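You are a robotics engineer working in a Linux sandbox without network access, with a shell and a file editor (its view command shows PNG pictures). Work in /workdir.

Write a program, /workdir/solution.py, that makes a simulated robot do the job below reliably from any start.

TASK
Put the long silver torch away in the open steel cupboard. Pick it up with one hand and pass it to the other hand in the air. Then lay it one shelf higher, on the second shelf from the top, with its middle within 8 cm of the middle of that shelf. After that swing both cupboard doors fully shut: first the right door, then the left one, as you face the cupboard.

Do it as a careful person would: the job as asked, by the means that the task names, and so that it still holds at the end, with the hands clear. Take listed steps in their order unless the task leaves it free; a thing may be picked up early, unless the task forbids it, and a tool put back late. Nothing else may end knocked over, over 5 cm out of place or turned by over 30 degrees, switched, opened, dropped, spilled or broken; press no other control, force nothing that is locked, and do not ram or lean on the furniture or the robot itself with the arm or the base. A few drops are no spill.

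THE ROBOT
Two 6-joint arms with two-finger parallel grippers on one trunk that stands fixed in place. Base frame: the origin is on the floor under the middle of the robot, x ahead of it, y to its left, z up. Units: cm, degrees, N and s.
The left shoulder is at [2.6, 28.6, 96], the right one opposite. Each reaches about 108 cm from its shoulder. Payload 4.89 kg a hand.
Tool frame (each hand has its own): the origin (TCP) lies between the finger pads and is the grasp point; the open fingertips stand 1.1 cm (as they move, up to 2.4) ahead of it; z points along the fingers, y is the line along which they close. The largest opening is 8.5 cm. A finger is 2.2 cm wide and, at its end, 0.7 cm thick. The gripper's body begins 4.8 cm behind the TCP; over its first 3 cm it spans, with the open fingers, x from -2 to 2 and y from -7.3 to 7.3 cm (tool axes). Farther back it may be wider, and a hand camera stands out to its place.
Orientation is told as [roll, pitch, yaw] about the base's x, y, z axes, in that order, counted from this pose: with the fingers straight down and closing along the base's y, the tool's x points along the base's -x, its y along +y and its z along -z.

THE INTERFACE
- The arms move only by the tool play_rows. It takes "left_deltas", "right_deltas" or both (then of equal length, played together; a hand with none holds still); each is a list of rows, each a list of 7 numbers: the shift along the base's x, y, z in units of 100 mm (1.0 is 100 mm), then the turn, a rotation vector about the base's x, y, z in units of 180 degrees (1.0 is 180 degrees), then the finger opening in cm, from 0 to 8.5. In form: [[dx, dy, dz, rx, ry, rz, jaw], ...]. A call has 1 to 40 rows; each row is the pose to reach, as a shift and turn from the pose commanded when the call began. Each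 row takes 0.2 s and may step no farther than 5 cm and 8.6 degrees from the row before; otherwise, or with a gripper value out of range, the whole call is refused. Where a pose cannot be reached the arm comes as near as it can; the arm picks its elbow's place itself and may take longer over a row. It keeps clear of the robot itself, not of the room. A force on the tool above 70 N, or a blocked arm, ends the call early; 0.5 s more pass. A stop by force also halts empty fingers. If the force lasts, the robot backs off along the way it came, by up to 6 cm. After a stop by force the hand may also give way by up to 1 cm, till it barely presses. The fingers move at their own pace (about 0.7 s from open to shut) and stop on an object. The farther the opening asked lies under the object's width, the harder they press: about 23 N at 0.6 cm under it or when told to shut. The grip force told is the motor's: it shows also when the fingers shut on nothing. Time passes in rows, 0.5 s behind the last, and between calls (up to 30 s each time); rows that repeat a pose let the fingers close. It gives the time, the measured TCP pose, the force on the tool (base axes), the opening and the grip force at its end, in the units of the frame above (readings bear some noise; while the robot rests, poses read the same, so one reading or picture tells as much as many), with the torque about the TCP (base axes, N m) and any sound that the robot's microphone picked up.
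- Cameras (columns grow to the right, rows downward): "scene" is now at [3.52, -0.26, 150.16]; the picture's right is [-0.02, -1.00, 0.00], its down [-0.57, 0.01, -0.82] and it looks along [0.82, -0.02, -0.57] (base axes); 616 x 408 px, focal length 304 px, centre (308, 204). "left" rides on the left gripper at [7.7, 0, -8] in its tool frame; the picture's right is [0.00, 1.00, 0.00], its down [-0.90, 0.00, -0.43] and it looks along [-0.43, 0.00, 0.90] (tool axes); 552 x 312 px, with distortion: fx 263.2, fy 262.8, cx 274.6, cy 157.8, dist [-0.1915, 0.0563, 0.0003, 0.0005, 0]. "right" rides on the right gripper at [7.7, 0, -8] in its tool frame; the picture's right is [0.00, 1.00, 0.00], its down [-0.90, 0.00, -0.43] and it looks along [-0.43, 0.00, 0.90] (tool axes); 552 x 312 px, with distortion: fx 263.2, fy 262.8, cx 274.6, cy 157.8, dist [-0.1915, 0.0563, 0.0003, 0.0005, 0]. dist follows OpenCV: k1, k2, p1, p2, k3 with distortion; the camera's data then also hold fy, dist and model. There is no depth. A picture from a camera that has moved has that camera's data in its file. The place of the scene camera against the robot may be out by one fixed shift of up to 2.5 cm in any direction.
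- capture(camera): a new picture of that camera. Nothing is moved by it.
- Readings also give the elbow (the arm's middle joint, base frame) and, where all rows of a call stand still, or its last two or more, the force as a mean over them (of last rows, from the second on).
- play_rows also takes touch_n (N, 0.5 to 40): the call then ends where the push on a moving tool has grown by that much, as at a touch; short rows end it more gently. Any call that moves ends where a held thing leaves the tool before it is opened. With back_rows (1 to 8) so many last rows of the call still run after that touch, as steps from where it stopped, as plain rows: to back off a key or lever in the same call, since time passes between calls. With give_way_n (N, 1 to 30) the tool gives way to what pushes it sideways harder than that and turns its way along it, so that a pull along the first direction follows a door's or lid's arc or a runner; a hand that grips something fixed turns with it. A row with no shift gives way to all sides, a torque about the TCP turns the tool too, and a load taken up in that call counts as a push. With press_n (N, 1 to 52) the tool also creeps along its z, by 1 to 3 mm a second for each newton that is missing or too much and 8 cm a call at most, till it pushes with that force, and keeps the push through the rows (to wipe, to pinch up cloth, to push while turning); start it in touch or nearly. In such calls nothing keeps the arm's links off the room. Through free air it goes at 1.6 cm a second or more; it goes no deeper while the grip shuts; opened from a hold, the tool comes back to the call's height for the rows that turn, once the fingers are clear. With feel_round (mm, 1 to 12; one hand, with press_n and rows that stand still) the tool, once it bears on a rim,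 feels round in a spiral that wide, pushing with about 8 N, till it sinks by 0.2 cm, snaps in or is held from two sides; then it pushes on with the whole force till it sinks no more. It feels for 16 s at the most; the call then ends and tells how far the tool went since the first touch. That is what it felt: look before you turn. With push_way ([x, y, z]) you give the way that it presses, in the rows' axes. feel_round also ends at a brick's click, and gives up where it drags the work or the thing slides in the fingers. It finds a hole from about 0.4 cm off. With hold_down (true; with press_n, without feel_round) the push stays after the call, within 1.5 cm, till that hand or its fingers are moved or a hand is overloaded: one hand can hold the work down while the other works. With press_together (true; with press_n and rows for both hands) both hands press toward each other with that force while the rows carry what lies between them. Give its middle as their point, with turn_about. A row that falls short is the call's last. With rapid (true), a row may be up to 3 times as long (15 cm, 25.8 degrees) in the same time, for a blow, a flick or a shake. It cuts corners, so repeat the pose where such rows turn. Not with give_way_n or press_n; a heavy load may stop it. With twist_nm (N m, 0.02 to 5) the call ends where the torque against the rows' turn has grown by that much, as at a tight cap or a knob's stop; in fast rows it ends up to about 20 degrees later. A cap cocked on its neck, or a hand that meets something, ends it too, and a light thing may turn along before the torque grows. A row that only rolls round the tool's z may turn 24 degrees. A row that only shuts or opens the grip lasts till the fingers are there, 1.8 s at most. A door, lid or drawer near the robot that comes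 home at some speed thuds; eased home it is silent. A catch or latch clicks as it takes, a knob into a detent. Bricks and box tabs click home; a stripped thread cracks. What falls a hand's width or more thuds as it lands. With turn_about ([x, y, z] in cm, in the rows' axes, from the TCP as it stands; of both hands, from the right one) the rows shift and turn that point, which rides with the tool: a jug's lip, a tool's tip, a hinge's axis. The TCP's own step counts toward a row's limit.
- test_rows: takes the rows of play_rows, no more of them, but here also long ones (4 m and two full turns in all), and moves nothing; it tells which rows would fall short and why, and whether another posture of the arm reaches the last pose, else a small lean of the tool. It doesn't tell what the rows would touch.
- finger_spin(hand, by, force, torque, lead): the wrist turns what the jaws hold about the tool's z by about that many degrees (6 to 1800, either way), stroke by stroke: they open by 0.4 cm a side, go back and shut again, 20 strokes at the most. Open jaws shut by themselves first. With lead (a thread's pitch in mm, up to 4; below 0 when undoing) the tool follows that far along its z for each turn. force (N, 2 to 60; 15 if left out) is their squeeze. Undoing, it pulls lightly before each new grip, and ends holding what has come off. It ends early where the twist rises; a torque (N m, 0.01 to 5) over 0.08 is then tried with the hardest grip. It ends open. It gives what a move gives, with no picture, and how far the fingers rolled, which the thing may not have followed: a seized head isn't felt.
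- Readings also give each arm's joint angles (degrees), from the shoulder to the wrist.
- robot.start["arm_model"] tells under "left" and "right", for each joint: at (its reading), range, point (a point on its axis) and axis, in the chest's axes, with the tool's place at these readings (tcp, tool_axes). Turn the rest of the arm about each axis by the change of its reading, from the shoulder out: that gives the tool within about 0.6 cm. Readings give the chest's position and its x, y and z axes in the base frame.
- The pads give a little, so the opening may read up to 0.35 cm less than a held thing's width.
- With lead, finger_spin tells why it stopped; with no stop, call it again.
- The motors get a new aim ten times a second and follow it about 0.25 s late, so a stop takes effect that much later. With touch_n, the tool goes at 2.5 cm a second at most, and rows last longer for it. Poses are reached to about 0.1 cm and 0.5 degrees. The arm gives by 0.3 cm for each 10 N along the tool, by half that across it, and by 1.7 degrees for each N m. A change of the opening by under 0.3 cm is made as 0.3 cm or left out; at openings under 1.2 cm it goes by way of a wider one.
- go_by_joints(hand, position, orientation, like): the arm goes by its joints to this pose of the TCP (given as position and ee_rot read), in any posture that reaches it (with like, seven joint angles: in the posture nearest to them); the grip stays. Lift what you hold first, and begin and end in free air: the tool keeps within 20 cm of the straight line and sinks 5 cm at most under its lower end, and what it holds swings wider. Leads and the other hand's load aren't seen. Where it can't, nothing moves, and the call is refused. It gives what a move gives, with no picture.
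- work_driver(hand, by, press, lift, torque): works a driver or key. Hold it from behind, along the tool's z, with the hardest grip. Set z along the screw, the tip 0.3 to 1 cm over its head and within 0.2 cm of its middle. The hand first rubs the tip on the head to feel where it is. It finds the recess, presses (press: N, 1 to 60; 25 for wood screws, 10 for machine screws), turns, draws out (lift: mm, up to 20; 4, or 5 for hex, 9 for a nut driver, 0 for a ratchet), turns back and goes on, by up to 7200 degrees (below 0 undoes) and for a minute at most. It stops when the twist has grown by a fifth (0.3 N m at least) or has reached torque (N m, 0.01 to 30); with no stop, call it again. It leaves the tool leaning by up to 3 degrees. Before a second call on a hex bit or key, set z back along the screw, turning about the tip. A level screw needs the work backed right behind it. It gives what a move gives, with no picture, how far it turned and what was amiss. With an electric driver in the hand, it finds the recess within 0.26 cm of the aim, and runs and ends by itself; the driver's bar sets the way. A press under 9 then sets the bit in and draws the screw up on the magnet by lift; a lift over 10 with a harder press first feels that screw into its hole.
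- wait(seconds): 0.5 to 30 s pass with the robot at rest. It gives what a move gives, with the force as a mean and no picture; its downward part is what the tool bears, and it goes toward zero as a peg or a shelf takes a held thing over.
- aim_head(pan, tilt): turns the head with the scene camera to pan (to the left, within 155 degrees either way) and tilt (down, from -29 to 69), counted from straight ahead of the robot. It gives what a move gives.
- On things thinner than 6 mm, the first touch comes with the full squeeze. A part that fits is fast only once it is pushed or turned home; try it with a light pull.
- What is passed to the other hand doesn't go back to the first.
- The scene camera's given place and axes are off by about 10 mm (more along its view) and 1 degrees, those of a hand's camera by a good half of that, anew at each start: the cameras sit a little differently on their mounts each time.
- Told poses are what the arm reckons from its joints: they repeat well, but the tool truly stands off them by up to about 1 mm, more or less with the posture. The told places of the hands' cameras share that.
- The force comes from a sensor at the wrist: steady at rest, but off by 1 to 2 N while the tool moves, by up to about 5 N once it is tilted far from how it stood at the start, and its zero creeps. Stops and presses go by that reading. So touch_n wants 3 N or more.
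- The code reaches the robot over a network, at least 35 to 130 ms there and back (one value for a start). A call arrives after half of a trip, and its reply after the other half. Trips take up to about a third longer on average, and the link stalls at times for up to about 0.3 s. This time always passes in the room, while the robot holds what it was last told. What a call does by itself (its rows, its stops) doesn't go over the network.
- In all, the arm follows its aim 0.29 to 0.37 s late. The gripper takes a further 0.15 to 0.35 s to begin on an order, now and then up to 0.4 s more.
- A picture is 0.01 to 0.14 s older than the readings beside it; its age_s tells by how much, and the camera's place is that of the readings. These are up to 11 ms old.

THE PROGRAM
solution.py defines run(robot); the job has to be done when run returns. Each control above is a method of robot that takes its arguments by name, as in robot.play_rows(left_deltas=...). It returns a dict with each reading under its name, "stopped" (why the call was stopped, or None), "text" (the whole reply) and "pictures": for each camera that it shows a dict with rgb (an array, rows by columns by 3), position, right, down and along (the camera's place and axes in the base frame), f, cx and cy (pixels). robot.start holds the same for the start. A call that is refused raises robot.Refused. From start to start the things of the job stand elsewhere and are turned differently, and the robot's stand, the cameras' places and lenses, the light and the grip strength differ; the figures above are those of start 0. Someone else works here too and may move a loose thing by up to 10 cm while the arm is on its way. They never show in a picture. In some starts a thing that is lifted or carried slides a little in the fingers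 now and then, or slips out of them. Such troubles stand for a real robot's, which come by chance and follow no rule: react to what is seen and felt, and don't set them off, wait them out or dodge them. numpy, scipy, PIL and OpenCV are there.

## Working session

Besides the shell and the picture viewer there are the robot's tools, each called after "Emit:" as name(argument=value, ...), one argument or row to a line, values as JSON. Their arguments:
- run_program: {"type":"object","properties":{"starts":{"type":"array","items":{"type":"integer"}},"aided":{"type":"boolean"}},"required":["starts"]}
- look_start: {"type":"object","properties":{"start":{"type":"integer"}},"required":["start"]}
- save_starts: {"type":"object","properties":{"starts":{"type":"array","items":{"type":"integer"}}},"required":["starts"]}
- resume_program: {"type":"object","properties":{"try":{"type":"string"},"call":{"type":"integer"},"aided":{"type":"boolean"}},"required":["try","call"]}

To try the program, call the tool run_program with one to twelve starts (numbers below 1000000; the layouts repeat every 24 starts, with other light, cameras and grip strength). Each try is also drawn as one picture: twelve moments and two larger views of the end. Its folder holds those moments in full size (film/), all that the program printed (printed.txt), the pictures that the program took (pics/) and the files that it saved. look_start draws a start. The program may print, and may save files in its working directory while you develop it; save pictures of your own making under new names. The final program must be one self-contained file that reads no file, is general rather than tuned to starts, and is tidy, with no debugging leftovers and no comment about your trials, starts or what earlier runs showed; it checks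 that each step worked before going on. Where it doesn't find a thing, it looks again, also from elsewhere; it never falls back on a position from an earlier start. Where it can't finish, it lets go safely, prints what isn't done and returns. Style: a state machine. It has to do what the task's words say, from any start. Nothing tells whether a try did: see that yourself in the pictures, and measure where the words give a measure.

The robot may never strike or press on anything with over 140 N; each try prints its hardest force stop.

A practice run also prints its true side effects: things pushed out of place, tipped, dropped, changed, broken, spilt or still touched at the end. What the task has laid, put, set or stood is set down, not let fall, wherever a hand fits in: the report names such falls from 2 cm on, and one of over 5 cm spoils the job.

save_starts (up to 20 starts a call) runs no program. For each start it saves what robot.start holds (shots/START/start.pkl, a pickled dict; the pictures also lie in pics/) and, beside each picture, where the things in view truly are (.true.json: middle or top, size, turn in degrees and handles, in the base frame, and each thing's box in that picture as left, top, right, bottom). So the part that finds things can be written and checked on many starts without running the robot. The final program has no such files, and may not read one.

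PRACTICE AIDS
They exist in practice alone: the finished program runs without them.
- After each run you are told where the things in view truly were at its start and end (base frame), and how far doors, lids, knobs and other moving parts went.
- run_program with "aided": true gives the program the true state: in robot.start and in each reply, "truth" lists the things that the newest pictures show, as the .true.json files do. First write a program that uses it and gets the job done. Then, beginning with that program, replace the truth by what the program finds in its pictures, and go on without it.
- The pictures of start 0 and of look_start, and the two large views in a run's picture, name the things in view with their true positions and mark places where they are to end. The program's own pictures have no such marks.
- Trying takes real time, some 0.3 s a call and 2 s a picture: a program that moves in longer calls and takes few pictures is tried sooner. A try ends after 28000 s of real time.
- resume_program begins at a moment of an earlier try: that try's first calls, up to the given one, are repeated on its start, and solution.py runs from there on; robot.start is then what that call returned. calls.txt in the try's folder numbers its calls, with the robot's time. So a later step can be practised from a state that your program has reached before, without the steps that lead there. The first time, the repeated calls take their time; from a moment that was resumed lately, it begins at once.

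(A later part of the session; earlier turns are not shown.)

```bash
cd /workdir && cat src/00_head.py src/10_arm.py src/20_body.py src/30_cupboard.py src/40_motion.py
```

```text
import re
from collections import Counter, namedtuple
from itertools import product

import numpy as np
import cv2
from scipy import ndimage
from scipy.spatial.transform import Rotation

# ---------------------------------------------------------------- geometry

UP = np.array([0.0, 0.0, 1.0])


def unit(v):
    v = np.asarray(v, float)
    return v / np.linalg.norm(v, axis=-1, keepdims=True)


def turn(axis, angle):
    """Rotation matrices about base axis 0, 1 or 2, for one angle or many."""
    angle = np.asarray(angle, float)
    i, j = (axis + 1) % 3, (axis + 2) % 3
    out = np.zeros(angle.shape + (3, 3))
    out[..., axis, axis] = 1.0
    out[..., i, i] = out[..., j, j] = np.cos(angle)
    out[..., j, i] = np.sin(angle)
    out[..., i, j] = -out[..., j, i]
    return out


def apply(rot, vec):
    return (rot @ np.asarray(vec, float)[..., None])[..., 0]


def tool_frame(along, closing):
    """Tool axes (as columns) from the fingers' direction and their closing line."""
    z = unit(along)
    y = unit(closing - np.sum(closing * z, -1, keepdims=True) * z)
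    return np.stack([np.cross(y, z), y, z], -1)


def straight(tcp, rot, tcp2, rot2, shares):
    """Poses on the straight way from one pose to another."""
    spin = Rotation.from_matrix(rot2 @ rot.T).as_rotvec()
    return tcp + shares[:, None] * (tcp2 - tcp), Rotation.from_rotvec(shares[:, None] * spin).as_matrix() @ rot


def wrap(angle):
    return (angle + np.pi) % (2 * np.pi) - np.pi


# ---------------------------------------------------------------- the arms

HANDS = ("left", "right")
OTHER = {"left": "right", "right": "left"}
SIDE = {"left": 1.0, "right": -1.0}
FINGERS_DOWN = np.diag([-1.0, 1.0, -1.0])
UPPER_ARM, FOREARM, WRIST_OFFSET, WRIST_LINK, TOOL_LENGTH = 42.5, 39.2, 13.4, 10.0, 24.22
# One family of postures, clear of the joint stops and of the singular poses.
JOINT_LOW = np.radians([-100.0, -55.0, 9.0, -60.0, 14.0, -172.0])
JOINT_HIGH = np.radians([100.0, 104.0, 152.0, 268.0, 143.0, 172.0])
LENS_PLACE = np.array([7.7, 0.0, -8.0])
LENS_AXES = np.array([[0.0, 1.0, 0.0], [-0.903, 0.0, -0.429], [-0.429, 0.0, 0.903]])
JAW_OPEN = 8.5


def arm_root(hand):
    return np.array([6.0, 42.0 * SIDE[hand], 96.0])


def arm_frames(hand, q):
    """Key points and axes of the arm for joint angles q (... x 6, radians)."""
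    m = SIDE[hand]
    q = np.asarray(q, float)
    plane = turn(2, -m * q[..., 0])
    ahead, inward = plane[..., 0], -m * plane[..., 1]
    lean, reach = q[..., 1, None], (q[..., 1] + q[..., 2])[..., None]
    elbow = arm_root(hand) + UPPER_ARM * (np.sin(lean) * ahead + np.cos(lean) * UP)
    wrist = elbow + FOREARM * (np.sin(reach) * ahead + np.cos(reach) * UP)
    link = plane @ turn(1, q[..., 1] + q[..., 2] - q[..., 3])
    rot = link @ turn(0, m * (q[..., 4] - np.pi / 2)) @ turn(2, m * q[..., 5]) @ FINGERS_DOWN
    tcp = wrist + WRIST_OFFSET * inward + WRIST_LINK * link[..., 0] + TOOL_LENGTH * rot[..., 2]
    return elbow, wrist, inward, link[..., 0], tcp, rot


def forward(hand, q):
    return arm_frames(hand, q)[4:]


def inverse(hand, tcp, rot):
    """Joint angles for tool poses; NaN where the posture family has none."""
    m = SIDE[hand]
    centre = tcp - TOOL_LENGTH * rot[..., 2] - arm_root(hand)
    radius = np.hypot(centre[..., 0], centre[..., 1])
    with np.errstate(invalid="ignore"):
        q1 = -m * np.arctan2(centre[..., 1], centre[..., 0]) - np.arcsin(WRIST_OFFSET / radius)
        local = turn(2, m * q1) @ rot @ FINGERS_DOWN
        q5 = np.pi / 2 - m * np.arcsin(np.clip(local[..., 1, 2], -1, 1))
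        pitch = np.arctan2(local[..., 0, 2], local[..., 2, 2])
        q6 = m * np.arctan2(local[..., 1, 0], local[..., 1, 1])
        out = np.sqrt(radius ** 2 - WRIST_OFFSET ** 2) - WRIST_LINK * np.cos(pitch)
        high = centre[..., 2] + WRIST_LINK * np.sin(pitch)
        q3 = np.arccos((out ** 2 + high ** 2 - UPPER_ARM ** 2 - FOREARM ** 2) / (2 * UPPER_ARM * FOREARM))
        q2 = np.arctan2(out, high) - np.arctan2(FOREARM * np.sin(q3), UPPER_ARM + FOREARM * np.cos(q3))
        middle = (JOINT_LOW[3] + JOINT_HIGH[3]) / 2
        q4 = middle + wrap(q2 + q3 - pitch - middle)
        q = np.stack([q1, q2, q3, q4, q5, q6], -1)
        good = np.all((q >= JOINT_LOW) & (q <= JOINT_HIGH), -1) & (radius > WRIST_OFFSET + 1.2)
    return np.where(good[..., None], q, np.nan)


def fingertip_reach(jaw):
    """How far the fingertips stand ahead of the TCP at this opening."""
    return 2.42 - 5.75 + np.sqrt(5.75 ** 2 - (jaw / 2 - 0.57) ** 2)


def hand_balls(jaw):
    """Balls (x, y, z, radius; tool axes) that cover the hand; the 24 for the pads come first."""
    tip, face = fingertip_reach(jaw), jaw / 2
    knuckle = 5.5 + 0.7 * jaw / JAW_OPEN, -6.4 - 2.4 * jaw / JAW_OPEN
    pads = [(x, s * (face + 0.37), tip - back, 0.37)
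            for s in (-1, 1) for x in (-0.85, 0.0, 0.85) for back in (0.25, 1.2, 2.2, 3.2)]
    rest = [(0, 0, -17.5, 4.4), (0, 0, -14.5, 4.3), (0, 0, -11.5, 4.2), (0, 0, -9.3, 3.6),
            (8.35, 0, -9.4, 2.5), (6.0, 0, -11.0, 1.7)]
    for s in (-1, 1):
        rest += [(0, s * 2.3, -8.6, 2.7), (0, s * knuckle[0], knuckle[1], 1.5),
                 (0, s * (knuckle[0] + face + 2.4) / 2, (knuckle[1] + tip - 5.1) / 2, 1.4),
                 (0, s * (face + 2.2), tip - 5.1, 1.3)]
        for x in (-1, 1):
            rest += [(x * 1.0, s * (face + 0.9), tip - 4.6, 0.95), (x * 1.1, s * (face / 2 + 1.1), tip / 2 - 6.2, 1.0)]
    return np.array(pads + rest)


PAD_BALLS, PAD_HALF, PAD_LENGTH = 24, 1.1, 3.75
# (share of the upper arm, share of the forearm, inward, along the wrist link, along the tool, radius)
ARM_BALLS = np.array(
    [(u, 0, 13.8, 0, 0, 5.2) for u in np.linspace(0.12, 0.88, 7)]
    + [(1, 0, 15.2, 0, 0, 6.4), (1, 0, 8.5, 0, 0, 6.2), (1, 0, 2.2, 0, 0, 6.0), (1, 0.13, 0.7, 0, 0, 5.2)]
    + [(1, v, 0.7, 0, 0, 4.2) for v in np.linspace(0.25, 0.9, 7)]
    + [(1, 1, -1.2, 0, 0, 4.6), (1, 1, 3.5, 0, 0, 4.5), (1, 1, 8.5, 0, 0, 4.4), (1, 1, 13.4, -1.4, 0, 4.6),
       (1, 1, 13.4, 4.5, 0, 4.4), (1, 1, 13.4, 10.0, -1.4, 4.6), (1, 1, 13.4, 10.0, 3.0, 4.5)])
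OWN_BALLS = 18  # so many of them, from the shoulder on, can be struck by the arm's own hand


def body_balls(hand, q, jaw, load=None):
    """Centres and radii of the balls that cover the arm, the hand and what it holds."""
    elbow, wrist, inward, link, tcp, rot = arm_frames(hand, q)
    root = arm_root(hand)
    spans = np.stack([elbow - root, wrist - elbow, inward, link, rot[..., 2]], -2)
    tool = hand_balls(jaw) if load is None else np.vstack([hand_balls(jaw), load])
    centres = np.concatenate([root + ARM_BALLS[:, :5] @ spans,
                              tcp[..., None, :] + tool[:, :3] @ np.swapaxes(rot, -1, -2)], -2)
    return centres, np.concatenate([ARM_BALLS[:, 5], tool[:, 3]])


def ball_gap(centres, radii, others, other_radii):
    """Smallest gap between two sets of balls, for each leading index."""
    square = ((centres ** 2).sum(-1)[..., :, None] + (others ** 2).sum(-1)[..., None, :]
              - 2 * centres @ np.swapaxes(others, -1, -2))
    return (np.sqrt(np.maximum(square, 0)) - radii[:, None] - other_radii).min((-1, -2))


def prism(x, y, half_x, half_y, low, high, yaw=0.0, rounding=0.0):
    """An upright block; rounding widens it all round, so that it can be a cylinder too."""
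    return [x, y, half_x, half_y, low, high, yaw, rounding]


def prism_gaps(centres, radii, prisms):
    """Gap of each ball to the nearest block."""
    x, y, half_x, half_y, low, high, yaw, rounding = np.asarray(prisms, np.float32).T
    centres = centres.astype(np.float32)
    dx, dy, z = centres[..., 0, None] - x, centres[..., 1, None] - y, centres[..., 2, None]
    u = np.abs(dx * np.cos(yaw) + dy * np.sin(yaw)) - half_x
    v = np.abs(dy * np.cos(yaw) - dx * np.sin(yaw)) - half_y
    flat = np.hypot(np.maximum(u, 0), np.maximum(v, 0)) + np.minimum(np.maximum(u, v), 0) - rounding
    tall = np.maximum(low - z, z - high)
    gap = np.hypot(np.maximum(flat, 0), np.maximum(tall, 0)) + np.minimum(np.maximum(flat, tall), 0)
    return gap.min(-1) - radii


TRUNK = [prism(1, 0, 15, 62, 72, 81), prism(0, 0, 12, 12, 0, 75), prism(-8, 0, 0, 0, 80, 150, rounding=4),
         prism(-1, 0, 0, 0, 139, 176, rounding=12), prism(3, 0, 0, 28, 80, 100, rounding=5)]


class Space(namedtuple("Space", "hand prisms jaw shunned load balls", defaults=((), None, None))):
    """What one arm has to keep clear of: blocks, the trunk, itself, refused postures and balls such as the other arm."""

    def gap(self, q):
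        """The smallest gap in cm for each row of joint angles; very negative where q is NaN."""
        q = np.asarray(q, float)
        flat = q.reshape(-1, 6)
        out = np.full(len(flat), -99.0)
        known = np.flatnonzero(~np.isnan(flat[:, 0]))
        for part in np.array_split(known, len(known) // 400 + 1):
            if len(part):
                out[part] = self._gap(flat[part])
        return out.reshape(q.shape[:-1])

    def _gap(self, q):
        centres, radii = body_balls(self.hand, q, self.jaw, self.load)
        first = len(ARM_BALLS)
        near = prism_gaps(centres, radii, self.prisms)
        mount = prism(6, 42 * SIDE[self.hand], 0, 0, 80, 103, rounding=7)
        trunk = prism_gaps(centres[:, 7:], radii[7:], TRUNK + [mount])
        own = ball_gap(centres[:, first:], radii[first:], centres[:, :OWN_BALLS], radii[:OWN_BALLS] + 1.5)
        out = np.minimum(np.minimum(near.min(1), trunk.min(1)), own)
        if self.balls is not None:
            out = np.minimum(out, ball_gap(centres, radii, self.balls[:, :3], self.balls[:, 3]))
        for posture in self.shunned:
            out = np.minimum(out, span(q, posture) - 8.0)
        lean, reach = q[:, 1], q[:, 1] + q[:, 2]
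        ahead = UPPER_ARM * np.sin(lean) + FOREARM * np.sin(reach) + WRIST_LINK * np.cos(reach - q[:, 3])
        return np.minimum(out, 3.0 * (ahead - 7.0))  # the wrist stays off the shoulder's axis


# ---------------------------------------------------------------- paths in joint space

JOINT_SWEEP = np.array([90.0, 90.0, 60.0, 30.0, 28.0, 11.0])  # cm that a radian of each joint may move things
TUCKED = np.radians([-26.0, 51.5, 28.0, 90.0, -40.0])  # so folded, the arm turns past the edge of an open door


def span(a, b):
    return np.linalg.norm((b - a) * JOINT_SWEEP, axis=-1)


def between(a, b, step=2.0):
    return np.linspace(a, b, int(span(a, b) / step) + 2)


def find_path(space, start, goal, rng, room, tries=700):
    """Waypoints from start to goal with room to spare, which may shrink toward both ends; None if none is found."""
    ends = np.array([start, goal])
    end_gaps = space.gap(ends) - 0.15
    if end_gaps[1] < 0.0:
        return None

    def free(q):
        need = np.minimum(room, (end_gaps + 0.08 * np.maximum(span(q[:, None], ends) - 3.0, 0)).min(1))
        return space.gap(q) >= need

    def advance(a, b):
        points = between(a, b)[1:]
        for i in range(0, len(points), 16):
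            good = free(points[i:i + 16])
            if not good.all():
                last = i + int(np.argmin(good)) - 1
                return (points[last] if last >= 0 else None), False
        return b, True

    def grow(tree, target, limit):
        nodes, parents = tree
        i = int(np.argmin(span(np.array(nodes), target)))
        share = min(1.0, limit / max(span(nodes[i], target), 1e-9))
        new, whole = advance(nodes[i], nodes[i] + share * (target - nodes[i]))
        if new is not None:
            nodes.append(new)
            parents.append(i)
        return new, whole and share == 1.0

    def branch(tree):
        i, out = len(tree[0]) - 1, []
        while i >= 0:
            out.append(tree[0][i])
            i = tree[1][i]
        return out

    if advance(start, goal)[1]:
        return [start, goal]
    trees = [([start], [-1]), ([goal], [-1])]
    for n in range(tries):
        mine, theirs = trees[n % 2], trees[1 - n % 2]
        target, kind = rng.uniform(JOINT_LOW, JOINT_HIGH), rng.random()
        if kind < 0.2:
            target[1:] = TUCKED
        elif kind < 0.65:
            target = mine[0][rng.integers(len(mine[0]))] + rng.normal(0, 0.35, 6)
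        new, _ = grow(mine, np.clip(target, JOINT_LOW, JOINT_HIGH), 45.0)
        if new is not None and grow(theirs, new, 1e9)[1]:
            break
    else:
        return None
    path = branch(trees[0])[::-1] + branch(trees[1])[1:]
    for _ in range(70):
        if len(path) < 3:
            break
        i, j = np.sort(rng.choice(len(path) - 1, 2, replace=False))
        a = path[i] + rng.random() * (path[i + 1] - path[i]) * rng.integers(2)
        b = path[j + 1] + rng.random() * (path[j] - path[j + 1]) * rng.integers(2)
        if advance(a, b)[1]:
            path = path[:i + 1] + [p for p in (a, b) if min(span(p, path[i]), span(p, path[j + 1])) > 1e-6] + path[j + 1:]
    return path

# ---------------------------------------------------------------- the cupboard

TORCH_SHELF, GOAL_SHELF, TOP_SHELF = 75.8, 110.6, 145.4
SHELF_LEVELS = (41.0, TORCH_SHELF, GOAL_SHELF, TOP_SHELF)
SHELF_LIP, SHELF_FRONT, SHELF_BACK, SHELF_HALF = 2.4, -20.7, 21.0, 42.4
HINGE_X, HINGE_Y, DOOR_WIDTH, DOOR_TOP = -23.7, 42.4, 42.1, 177.0
DOOR_FRONT, DOOR_BACK = -0.05, -1.85  # its two faces, from the hinge outward
DOOR_FOOT, SILL_X, SILL_Z, WALL_Y = 7.2, -22.9, 0.0, -94.0


class Cupboard:
    """Its own frame lies under the middle of the shelves, x toward the back, y to the left."""

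    def __init__(self, x, y, yaw, doors):
        self.x, self.y, self.yaw, self.doors = x, y, yaw, dict(doors)

    def to_base(self, points):
        return np.asarray(points, float) @ turn(2, self.yaw).T + [self.x, self.y, 0.0]

    def from_base(self, points):
        return (np.asarray(points, float) - [self.x, self.y, 0.0]) @ turn(2, self.yaw)

    def block(self, x0, x1, y0, y1, low, high):
        x, y, _ = self.to_base([(x0 + x1) / 2, (y0 + y1) / 2, 0.0])
        return prism(x, y, (x1 - x0) / 2, (y1 - y0) / 2, low, high, self.yaw)

    def door_axes(self, side, angle):
        """The hinge, the way from it to the free edge, and the way out of the door's front."""
        m, rot = SIDE[side], turn(2, self.yaw)
        return (self.to_base([HINGE_X, m * HINGE_Y, 0.0]), rot @ [-np.sin(angle), -m * np.cos(angle), 0.0],
                rot @ [-np.cos(angle), m * np.sin(angle), 0.0])

    def door_prisms(self, side, angle=None):
        hinge, along, out = self.door_axes(side, self.doors[side] if angle is None else angle)
        yaw = np.arctan2(along[1], along[0])
        leaf = hinge + along * DOOR_WIDTH / 2 + out * (DOOR_FRONT + DOOR_BACK) / 2
        handle = hinge + along * 37.8 + out * 2.5
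        return [prism(*leaf[:2], DOOR_WIDTH / 2, (DOOR_FRONT - DOOR_BACK) / 2, 0, DOOR_TOP, yaw),
                prism(*handle[:2], 1.2, 2.7, 95, 115, yaw)]

    def prisms(self, without=None, spare=0.7, worked=None):
        """Its blocks, but for one door; the shelf that is worked on is thinned, since a hand has to come near it."""
        out = [self.block(SHELF_FRONT - spare, SHELF_BACK, -SHELF_HALF, SHELF_HALF, z - SHELF_LIP, z - 2.3 * (z == worked))
               for z in SHELF_LEVELS]
        out += [self.block(HINGE_X + 1.8 - spare, SHELF_BACK, -SHELF_HALF - 2, -SHELF_HALF + spare, 0, DOOR_TOP),
                self.block(HINGE_X + 1.8 - spare, SHELF_BACK, SHELF_HALF - spare, SHELF_HALF + 2, 0, DOOR_TOP),
                self.block(SHELF_BACK - 1, SHELF_BACK + 9, -200, 200, 0, 300),
                self.block(HINGE_X + 1.8 - spare, SHELF_BACK, -SHELF_HALF, SHELF_HALF, DOOR_TOP - 5, DOOR_TOP + 2),
                self.block(-300, SHELF_BACK, WALL_Y - 20, WALL_Y, 0, 300),
                self.block(HINGE_X - 14, SHELF_BACK, SHELF_HALF + 12, 200, 0, 200)]
        for side in HANDS:
            if side != without:
                out += self.door_prisms(side)
        return out

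# ---------------------------------------------------------------- moving the robot

class Arms:
    """Plays paths on the robot and keeps its latest readings."""

    def __init__(self, robot):
        self.robot = robot
        self.readings = dict(robot.start)
        self.jaw = {hand: min(JAW_OPEN, robot.start[hand + "_gripper_width"]) for hand in HANDS}
        self.shunned = {hand: [] for hand in HANDS}

    def note(self, reply):
        self.readings.update(reply)
        return reply

    def pose(self, hand):
        rot = Rotation.from_euler("xyz", self.readings[hand + "_ee_rot"], degrees=True).as_matrix()
        return np.array(self.readings[hand + "_position"], float), rot @ FINGERS_DOWN

    def joints(self, hand):
        return np.radians(np.delete(self.readings[hand + "_joint angles"], 2))

    def width(self, hand):
        return self.readings[hand + "_gripper_width"]

    def wait(self, seconds=0.5):
        self.note(self.robot.wait(seconds=seconds))

    def play(self, hand, tcps, rots, **options):
        """Plays poses as rows if the arm can reach them all; gives why it stopped early, or None."""
        for first in range(0, len(tcps), 40):
            places, turns = tcps[first:first + 40], rots[first:first + 40]
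            tcp, rot = self.pose(hand)
            spins = Rotation.from_matrix(turns @ rot.T).as_rotvec() / np.pi
            rows = np.column_stack([(places - tcp) / 10.0, spins, np.full(len(places), self.jaw[hand])])
            deltas = {hand + "_deltas": rows.round(5).tolist()}
            short = re.search(r"fall short: row (\d+)", self.robot.test_rows(**deltas)["text"])
            if short:
                posture = inverse(hand, places, turns)[int(short.group(1)) - 1]
                self.shunned[hand] += [posture] if np.isfinite(posture).all() else []
                return "out of reach"
            stopped = self.note(self.robot.play_rows(**deltas, **options))["stopped"]
            if stopped:
                return stopped
            if np.linalg.norm(self.pose(hand)[0] - places[-1]) > 1.5:
                return "fell short"
        return None

    def follow(self, hand, path):
        """Goes through joint waypoints, slowing down at each of them."""
        dense = np.vstack([between(a, b, 0.25)[1:] for a, b in zip(path[:-1], path[1:])])
        dense = np.vstack([path[0], dense])
        tcps, rots = forward(hand, dense)
        steps = np.diff(dense, axis=0)
        spins = Rotation.from_matrix(rots[1:] @ np.swapaxes(rots[:-1], 1, 2)).magnitude()
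        cost = np.maximum.reduce([np.linalg.norm(np.diff(tcps, axis=0), axis=1) / 3.8, spins / np.radians(7.0),
                                  np.abs(steps).max(1) / np.radians(7.0)])
        done = np.concatenate([[0], np.cumsum(cost)])
        corners = [0.0, done[-1]] + [done[np.argmin(span(dense, corner))] for corner in path[1:-1]]
        nearness = np.abs(done[1:, None] - np.array(corners)).min(1)
        clock = np.concatenate([[0], np.cumsum(cost / np.clip(0.35 + 0.45 * nearness, 0, 1))])
        for first, last in self._stretches(clock, rots):
            ticks = np.linspace(clock[first], clock[last], int(np.ceil(clock[last] - clock[first] + 1e-6)) + 1)[1:]
            rows = np.column_stack([np.interp(ticks, clock, dense[:, j]) for j in range(6)])
            stopped = self.play(hand, *forward(hand, rows))
            if stopped:
                return stopped
        return None

    @staticmethod
    def _stretches(clock, rots):
        """Cuts a path into calls of under 40 rows that turn the tool by well under half a turn."""
        first = 0
        while first < len(clock) - 1:
            turned = Rotation.from_matrix(rots[first:] @ rots[first].T).magnitude()
            over = np.flatnonzero((clock[first:] - clock[first] > 38.0) | (turned > 2.8))
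            last = first + over[0] if len(over) else len(clock) - 1
            yield first, last
            first = last

    def line(self, hand, tcp, rot, step=1.0, **options):
        """Goes straight to a pose."""
        here, now = self.pose(hand)
        count = int(max(np.linalg.norm(tcp - here) / step, Rotation.from_matrix(rot @ now.T).magnitude() / 0.07)) + 1
        return self.play(hand, *straight(here, now, tcp, rot, np.linspace(0, 1, count + 1)[1:]), **options)

    def grip(self, hand, jaw):
        """Sets the opening and waits for the fingers."""
        self.jaw[hand] = jaw
        self.note(self.robot.play_rows(**{hand + "_deltas": [[0.0] * 6 + [float(jaw)]] * 4}))
```

```bash
cd /workdir && cat src/50_view.py src/55_fit.py
```

```text
# ---------------------------------------------------------------- pictures

HEAD = np.array([0.0, 0.0, 150.0])


class View:
    """A picture with its camera; `mount` is the shared correction of that camera (shift, turn; its own axes)."""

    def __init__(self, name, picture, mount, balls, tool=None):
        self.name, self.mount, self.balls, self.tool = name, mount, balls, tool
        self.rgb = np.asarray(picture["rgb"], np.float32)
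        self.told_eye = np.array(picture["position"], float)
        self.told_axes = Rotation.from_matrix([picture[k] for k in ("right", "down", "along")]).as_matrix()
        self.focal = np.array([picture["f"], picture.get("fy", picture["f"])], float)
        self.centre = np.array([picture["cx"], picture["cy"]], float) - 0.5
        self.dist = np.array(picture.get("dist", np.zeros(5)), float)
        self.size = np.array(self.rgb.shape[1::-1])
        self.light = np.log(self.rgb.mean(2) + 12.0)
        self._slopes = {}

    def camera(self, mount=None):
        mount = self.mount if mount is None else mount
        return (self.told_eye + mount[:3] @ self.told_axes,
                Rotation.from_rotvec(mount[3:]).as_matrix() @ self.told_axes)

    @property
    def eye(self):
        return self.camera()[0]

    def project(self, points, mount=None):
        """Pixels of base-frame points; far outside the picture for those that it cannot show."""
        eye, axes = self.camera(mount)
        local = (points - eye) @ axes.T
        depth = np.maximum(local[..., 2], 1e-3)
        x, y = local[..., 0] / depth, local[..., 1] / depth
        square = x * x + y * y
        k1, k2, p1, p2, _ = self.dist
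        scale = 1 + square * (k1 + k2 * square)
        u = x * scale + 2 * p1 * x * y + p2 * (square + 2 * x * x)
        v = y * scale + 2 * p2 * x * y + p1 * (square + 2 * y * y)
        pixels = np.stack([u, v], -1) * self.focal + self.centre
        return np.where((square < 5.0)[..., None], pixels, -999.0)

    def inside(self, pixels, border=2.0):
        return np.all((pixels >= border) & (pixels <= self.size - 1 - border), -1)

    def sample(self, image, pixels):
        """Bilinear values at the pixels, zero outside the picture."""
        flat = pixels.reshape(-1, 2).astype(np.float32)
        padded = np.zeros((-(-len(flat) // 512) * 512, 2), np.float32)
        padded[:len(flat)] = flat
        values = cv2.remap(image, padded.reshape(-1, 512, 2), None, cv2.INTER_LINEAR)
        return values.reshape(-1, *image.shape[2:])[:len(flat)].reshape(pixels.shape[:-1] + image.shape[2:])

    def slopes(self, blur):
        """The brightness gradient less that of soft shading, scaled so that a step gives about its height."""
        if blur not in self._slopes:
            fine, broad = (np.dstack([ndimage.gaussian_filter(self.light, size, order=order) for order in ((0, 1), (1, 0))])
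                           for size in (blur, 2.5 * blur))
            shading = (fine * broad).sum(-1, keepdims=True) / ((fine ** 2).sum(-1, keepdims=True) + 1e-12)
            self._slopes[blur] = 3.5 * blur * fine * np.clip(1 - shading, 0, 1)
        return self._slopes[blur]

    def rays(self):
        """Directions of every second pixel."""
        grid = np.dstack(np.meshgrid(np.arange(0.5, self.size[0], 2), np.arange(0.5, self.size[1], 2)))
        bent = (grid - self.centre) / self.focal
        flat = bent
        for _ in range(12):
            square = (flat ** 2).sum(-1, keepdims=True)
            flat = bent / (1 + square * (self.dist[0] + self.dist[1] * square))
        return (unit(np.dstack([flat, np.ones(grid.shape[:2])])) @ self.camera()[1]).astype(np.float32)

    def depths(self, prisms, balls=None):
        """Distance to the nearest block or part of the robot, for each pixel."""
        eye, rays = self.eye, self.rays()
        out = np.full(rays.shape[:2], 999.0, np.float32)
        for x, y, half_x, half_y, low, high, yaw, rounding in prisms:
            rot = turn(2, yaw).astype(np.float32)
            origin, ways = (eye - [x, y, (low + high) / 2]) @ rot, rays @ rot + 1e-9
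            half = np.array([half_x + rounding, half_y + rounding, (high - low) / 2])
            a, b = (-half - origin) / ways, (half - origin) / ways
            enter, leave = np.minimum(a, b).max(-1), np.maximum(a, b).min(-1)
            out = np.where((enter < leave) & (enter > 0), np.minimum(out, enter), out)
        for ball in self.balls if balls is None else balls:
            way = (ball[:3] - eye).astype(np.float32)
            far = np.linalg.norm(way)
            if far > ball[3] + 0.5:
                out = np.where(rays @ way > np.sqrt(far ** 2 - ball[3] ** 2), np.minimum(out, far - ball[3]), out)
        return cv2.resize(out.astype(np.float32), tuple(map(int, self.size)), interpolation=cv2.INTER_NEAREST)

    def shows(self, points, depths, slack=2.0):
        """Which points are in the picture and not hidden."""
        pixels = self.project(points)
        return self.inside(pixels) & (self.sample(depths, pixels.round()) > np.linalg.norm(points - self.eye, axis=-1) - slack)

    def tints(self):
        """How blue and how red each pixel is against the grey of the cupboard, 0 to 1."""
        logs = np.log(cv2.GaussianBlur(self.rgb, (0, 0), 0.7) + 12.0)
        logs -= logs.mean(2, keepdims=True)
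        logs -= np.median(logs.reshape(-1, 3), axis=0)
        warm = logs[..., 0] - logs[..., 2]
        return np.clip((-warm - 0.2) / 0.2, 0, 1), np.clip((logs[..., 0] - logs[..., 1] - 0.2) / 0.2, 0, 1)


class Eyes:
    """Takes views and keeps the corrections of the cameras."""

    def __init__(self, arms):
        self.arms = arms
        self.mounts = {name: np.zeros(6) for name in ("scene",) + HANDS}

    def view(self, name, picture):
        balls = []
        for hand in HANDS:
            centres, radii = body_balls(hand, self.arms.joints(hand), self.arms.width(hand))
            balls.append(np.column_stack([centres, radii + (0.25 if hand == name else 1.0)]))
        tool = self.arms.pose(name) + (self.arms.width(name),) if name in HANDS else None
        return View(name, picture, self.mounts[name], np.vstack(balls), tool)

    def take(self, name):
        return self.view(name, self.arms.note(self.arms.robot.capture(camera=name))["pictures"][name])

    def glance(self, target):
        """Turns the head to a point and takes its view."""
        way = target - HEAD
        self.arms.note(self.arms.robot.aim_head(pan=float(np.degrees(np.arctan2(way[1], way[0]))),
                                                tilt=float(np.clip(np.degrees(np.arctan2(-way[2], np.hypot(*way[:2]))), -25, 65))))
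        return self.take("scene")

# ---------------------------------------------------------------- finding the cupboard

MOUNT_SPREAD = {"scene": np.array([1.5, 1.5, 1.8, 0.015, 0.015, 0.015]),
                "left": np.array([0.35, 0.35, 0.55, 0.01, 0.01, 0.007])}
MOUNT_SPREAD["right"] = MOUNT_SPREAD["left"]
# Outline of one open finger: two ends (tool x, y beyond the pad's face, z beyond the tip) and a number of points.
FINGER_EDGES = [((1.1, 0.0, -0.39), (1.1, 0.51, -0.36), 3), ((-0.5, 0.0, 0.02), (0.625, 0.0, 0.0), 4),
                ((-1.13, 0.0, -3.47), (-1.13, 0.0, -0.62), 8), ((0.65, 1.34, -2.16), (0.65, 1.34, -3.26), 5),
                ((1.95, 0.46, -4.61), (1.95, 0.61, -4.81), 3), ((1.95, 0.64, -4.92), (1.95, 0.64, -5.14), 2),
                ((0.65, 1.87, -4.18), (0.65, 2.36, -4.36), 4), ((1.35, 2.57, -4.7), (1.35, 2.79, -4.87), 3),
                ((1.35, 2.92, -5.28), (1.35, 2.8, -6.38), 8), ((1.95, -1.7, -6.45), (1.95, -1.35, -6.05), 4)]


def cupboard_edges(cupboard, eye):
    """Points on the edges that face the eye, and the direction of each."""
    rot = turn(2, cupboard.yaw)
    lines = []
    for z in SHELF_LEVELS:
        lines.append((cupboard.to_base([[SHELF_FRONT, m * (SHELF_HALF - 3), z - SHELF_LIP] for m in (-1, 1)]), 22, True))
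        for m in (-1, 1):
            lines.append((cupboard.to_base([[x, m * SHELF_HALF, z] for x in (SHELF_FRONT + 2, SHELF_BACK - 12)]), 5,
                          eye[2] > z + 10))
    lines.append((cupboard.to_base([[SILL_X, m * (SHELF_HALF - 3), SILL_Z] for m in (-1, 1)]), 10, True))
    for side in HANDS:
        hinge, along, out = cupboard.door_axes(side, cupboard.doors[side])
        for face, way in ((hinge + DOOR_FRONT * out, out), (hinge + DOOR_BACK * out, -out)):
            edge = face + DOOR_WIDTH * along
            faced = (eye - face) @ way > 0
            lines.append(([face + 3 * along + DOOR_FOOT * UP, edge - 2 * along + DOOR_FOOT * UP], 10, faced))
            lines.append(([edge + (DOOR_FOOT + 3) * UP, edge + (DOOR_TOP - 3) * UP], 36, faced != ((eye - edge) @ along > 0)))
    points = np.vstack([np.linspace(*ends, count) for ends, count, _ in lines])
    ways = np.vstack([np.tile(unit(ends[1] - ends[0]), (count, 1)) for ends, count, _ in lines])
    return points, ways, np.concatenate([np.full(count, faced) for _, count, faced in lines])


def finger_edges(view):
    """Points on the outline of the fingers that a hand camera sees, and the direction of each."""
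    tcp, rot, jaw = view.tool
    points, ways = [], []
    for a, b, count in FINGER_EDGES:
        for s in (-1, 1):
            line = (np.linspace(a, b, count) + [0, jaw / 2, fingertip_reach(jaw)]) * [1, s, 1]
            points.append(line)
            ways.append(np.tile(unit(line[-1] - line[0]), (count, 1)))
    return tcp + np.vstack(points) @ rot.T, np.vstack(ways) @ rot.T


def edge_normals(view, points, ways):
    pixels = view.project(points)
    along = unit(view.project(points + 0.05 * ways) - pixels + 1e-9)
    return pixels, along[..., ::-1] * [1, -1]


def edge_match(view, pixels, normals, blur, soft):
    """From -1 to 1: how well the picture has an edge with this normal at each pixel."""
    slope = view.sample(view.slopes(blur), pixels)
    across = (slope * normals).sum(-1) ** 2
    whole = (slope ** 2).sum(-1)
    return (2 * across - whole) / (whole + soft ** 2)


def climb(score, start, spread, rng, rounds=7, count=150):
    """Looks for a higher score near the start by sampling ever closer to the best so far."""
    best, shape = np.array(start, float), np.diag(np.asarray(spread, float))
    for _ in range(rounds):
        trials = best + rng.normal(size=(count, len(best))) @ shape
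        trials[0] = best
        values = score(trials)
        order = np.argsort(-values)
        best, top = trials[order[0]], values[order[0]]
        elite = trials[order[:count // 10]] - best
        shape = np.linalg.cholesky(0.6 * elite.T @ elite / len(elite) + 0.2 * shape.T @ shape).T
    return best, top


def find_fingers(views, rng):
    """Corrects one hand camera until its open fingers are where its views show them; gives the match."""
    face = np.array([(x, s * JAW_OPEN / 2, fingertip_reach(JAW_OPEN) - back)
                     for s in (-1, 1) for x in (-0.9, -0.1, 0.7) for back in (0.6, 1.4, 2.2)])
    outlines = []
    for view in views:
        tcp, rot, _ = view.tool
        points, ways = finger_edges(view)
        outward = edge_normals(view, points, ways)[1] * np.sign((points - tcp) @ rot[:, 1])[:, None]
        dark = np.clip((np.median(view.light) - view.light) / 0.4, 0, 1)
        outlines.append((view, np.vstack([points, tcp + face @ rot.T]), outward, dark))

    def score(shifts, blur):
        total = 0.0
        for view, points, outward, dark in outlines:
            pixels = view.project(points - (shifts @ view.told_axes)[:, None], np.r_[0, 0, 0, view.mount[3:]])
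            slope = view.sample(view.slopes(blur), pixels[:, :len(outward)])
            edge = ((slope * outward).sum(-1) / np.sqrt((slope ** 2).sum(-1) + 0.08 ** 2)).clip(0, 1) ** 3
            total += edge.sum(1) / np.maximum(view.inside(pixels[:, :len(outward)]).sum(1), 50)
            total += 0.4 * view.sample(dark, pixels[:, len(outward):]).mean(1)
        return total / len(views)

    across, deep = np.arange(-1.4, 1.41, 0.1), np.arange(-2.2, 2.21, 0.2)
    grid = np.stack(np.meshgrid(across, across, deep), -1).reshape(-1, 3)
    scores, found = score(grid, 2.5), []
    for _ in range(6):
        start = grid[scores.argmax()]
        scores[np.abs(grid - start).max(1) < 0.35] = -9.0
        found.append(climb(lambda s: score(s, 1.5), start, [0.08, 0.08, 0.12], rng, 5, 100))
    views[0].mount[:3], top = max(found, key=lambda f: f[1])
    return top


def nearest_edges(view, pixels, normals, reach):
    """For each pixel, the offset along its normal to the likeliest edge, and that edge's strength."""
    offsets = np.arange(-reach - 0.5, reach + 0.51, 0.5)
    beside = np.array([-2.0, 0.0, 2.0])[:, None, None, None] * (normals[:, None, ::-1] * [1, -1])
    slope = view.sample(view.slopes(0.9), pixels[:, None] + offsets[:, None] * normals[:, None] + beside).mean(0)
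    across = np.abs((slope * normals[:, None]).sum(-1))
    middle = across[:, 1:-1]
    peaks = (middle >= across[:, :-2]) & (middle > across[:, 2:]) & (middle > 0.85 * np.linalg.norm(slope, axis=-1)[:, 1:-1])
    worth = np.sqrt(middle) * peaks * np.exp(-(offsets[1:-1] / reach) ** 2)
    rows, best = np.arange(len(pixels)), worth.argmax(1) + 1
    before, top, after = (across[rows, best + k] for k in (-1, 0, 1))
    fine = 0.25 * (before - after) / np.minimum(before - 2 * top + after, -1e-6)
    return offsets[best] + np.clip(fine, -0.25, 0.25), top * (worth.max(1) > 0)


def fit_cupboard(cupboard, views, mounts, reaches):
    """Refines the cupboard's place, its doors' angles and the cameras' corrections; gives the share of edges found."""
    names = sorted({view.name for view in views})
    state = np.concatenate([[cupboard.x, cupboard.y, cupboard.yaw], [cupboard.doors[s] for s in HANDS]]
                           + [mounts[name] for name in names])
    expected = np.concatenate([state[:5], np.zeros(6 * len(names))])
    spread = np.concatenate([[10.0, 10.0, 0.1, 0.1, 0.1]] + [MOUNT_SPREAD[name] for name in names])

    def model(view, values):
        place = Cupboard(*values[:3], dict(zip(HANDS, values[3:5])))
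        points, ways, faced = cupboard_edges(place, view.eye)
        if view.tool and view.tool[2] > JAW_OPEN - 0.3:
            near, near_ways = finger_edges(view)
            return np.vstack([points, near]), np.vstack([ways, near_ways]), faced
        return points, ways, faced

    depths = [view.depths(cupboard.prisms(spare=0.0)) for view in views]
    found = 0.0
    for reach in reaches:
        normal_matrix, pull = np.diag(spread ** -2.0), (expected - state) / spread ** 2
        hits = []
        for view, depth in zip(views, depths):
            first = 5 + 6 * names.index(view.name)
            points, ways, faced = model(view, state)
            seen = view.shows(points, depth, 9.0)
            seen[:len(faced)] &= faced
            seen[len(faced):] = True
            pixels, normals = edge_normals(view, points[seen], ways[seen])
            own = np.flatnonzero(seen) >= len(faced)
            offsets, strength = nearest_edges(view, pixels, normals, reach)
            if own.any():
                offsets[own], strength[own] = nearest_edges(view, pixels[own], normals[own], 2.5)
            slopes = np.zeros((len(pixels), len(state)))
            for i in [0, 1, 2, 3, 4] + list(range(first, first + 6)):
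                nudged = state.copy()
                nudged[i] += 1e-4
                moved = view.project((model(view, nudged)[0] if i < 5 else points)[seen], nudged[first:first + 6])
                slopes[:, i] = ((moved - pixels) * normals).sum(1) / 1e-4
            doubt = np.where(own, 2.5, reach)
            weight = np.clip(strength / 0.08, 0, 1) ** 2 / (1 + (offsets / (0.6 * doubt)) ** 2) ** 2 / (0.5 + 0.3 * doubt) ** 2
            normal_matrix += slopes.T @ (slopes * weight[:, None])
            pull += slopes.T @ (offsets * weight)
            hits.append(((strength > 0.03) & (np.abs(offsets) < 1.5))[~own])
        state += np.linalg.solve(normal_matrix, pull)
        for i, name in enumerate(names):
            mounts[name][:] = state[5 + 6 * i:11 + 6 * i]
        found = np.concatenate(hits).mean()
    cupboard.x, cupboard.y, cupboard.yaw = state[:3]
    cupboard.doors = dict(zip(HANDS, state[3:5]))
    return found


def locate_cupboard(views, mounts):
    """Searches the views for the open cupboard; None if they do not show it."""
    def match(points, ways, blur):
        return sum(edge_match(view, *edge_normals(view, points, ways), blur, 0.1).sum(-1) for view in views)

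    wide = dict.fromkeys(HANDS, np.radians(100.0))
    places = np.array([(x, y, 0.0) for x in np.arange(76.0, 132.0, 2.0) for y in np.arange(-50.0, 51.0, 2.0)])
    best = (-np.inf,)
    for yaw in np.radians(np.arange(-24.0, 25.0, 3.0)):
        points, ways, faced = cupboard_edges(Cupboard(0.0, 0.0, yaw, wide), turn(2, yaw) @ [-95.0, 0.0, 140.0])
        scores = match(points[faced][::2] + places[:, None], ways[faced][::2], 3.5)
        best = max(best, (scores.max(), *places[scores.argmax(), :2], yaw))
    cupboard = Cupboard(*best[1:], wide)
    for side in HANDS:
        scores = {}
        for angle in np.radians(np.arange(60.0, 106.0)):
            cupboard.doors[side] = angle
            points, ways, faced = cupboard_edges(cupboard, views[0].eye)
            scores[angle] = match(points[faced], ways[faced], 3.0)
        cupboard.doors[side] = max(scores, key=scores.get)
    found = fit_cupboard(cupboard, views, mounts, (12, 10, 8, 6, 6, 5, 4, 4, 3, 3, 2.5, 2.5))
    return cupboard if found > 0.6 else None
```

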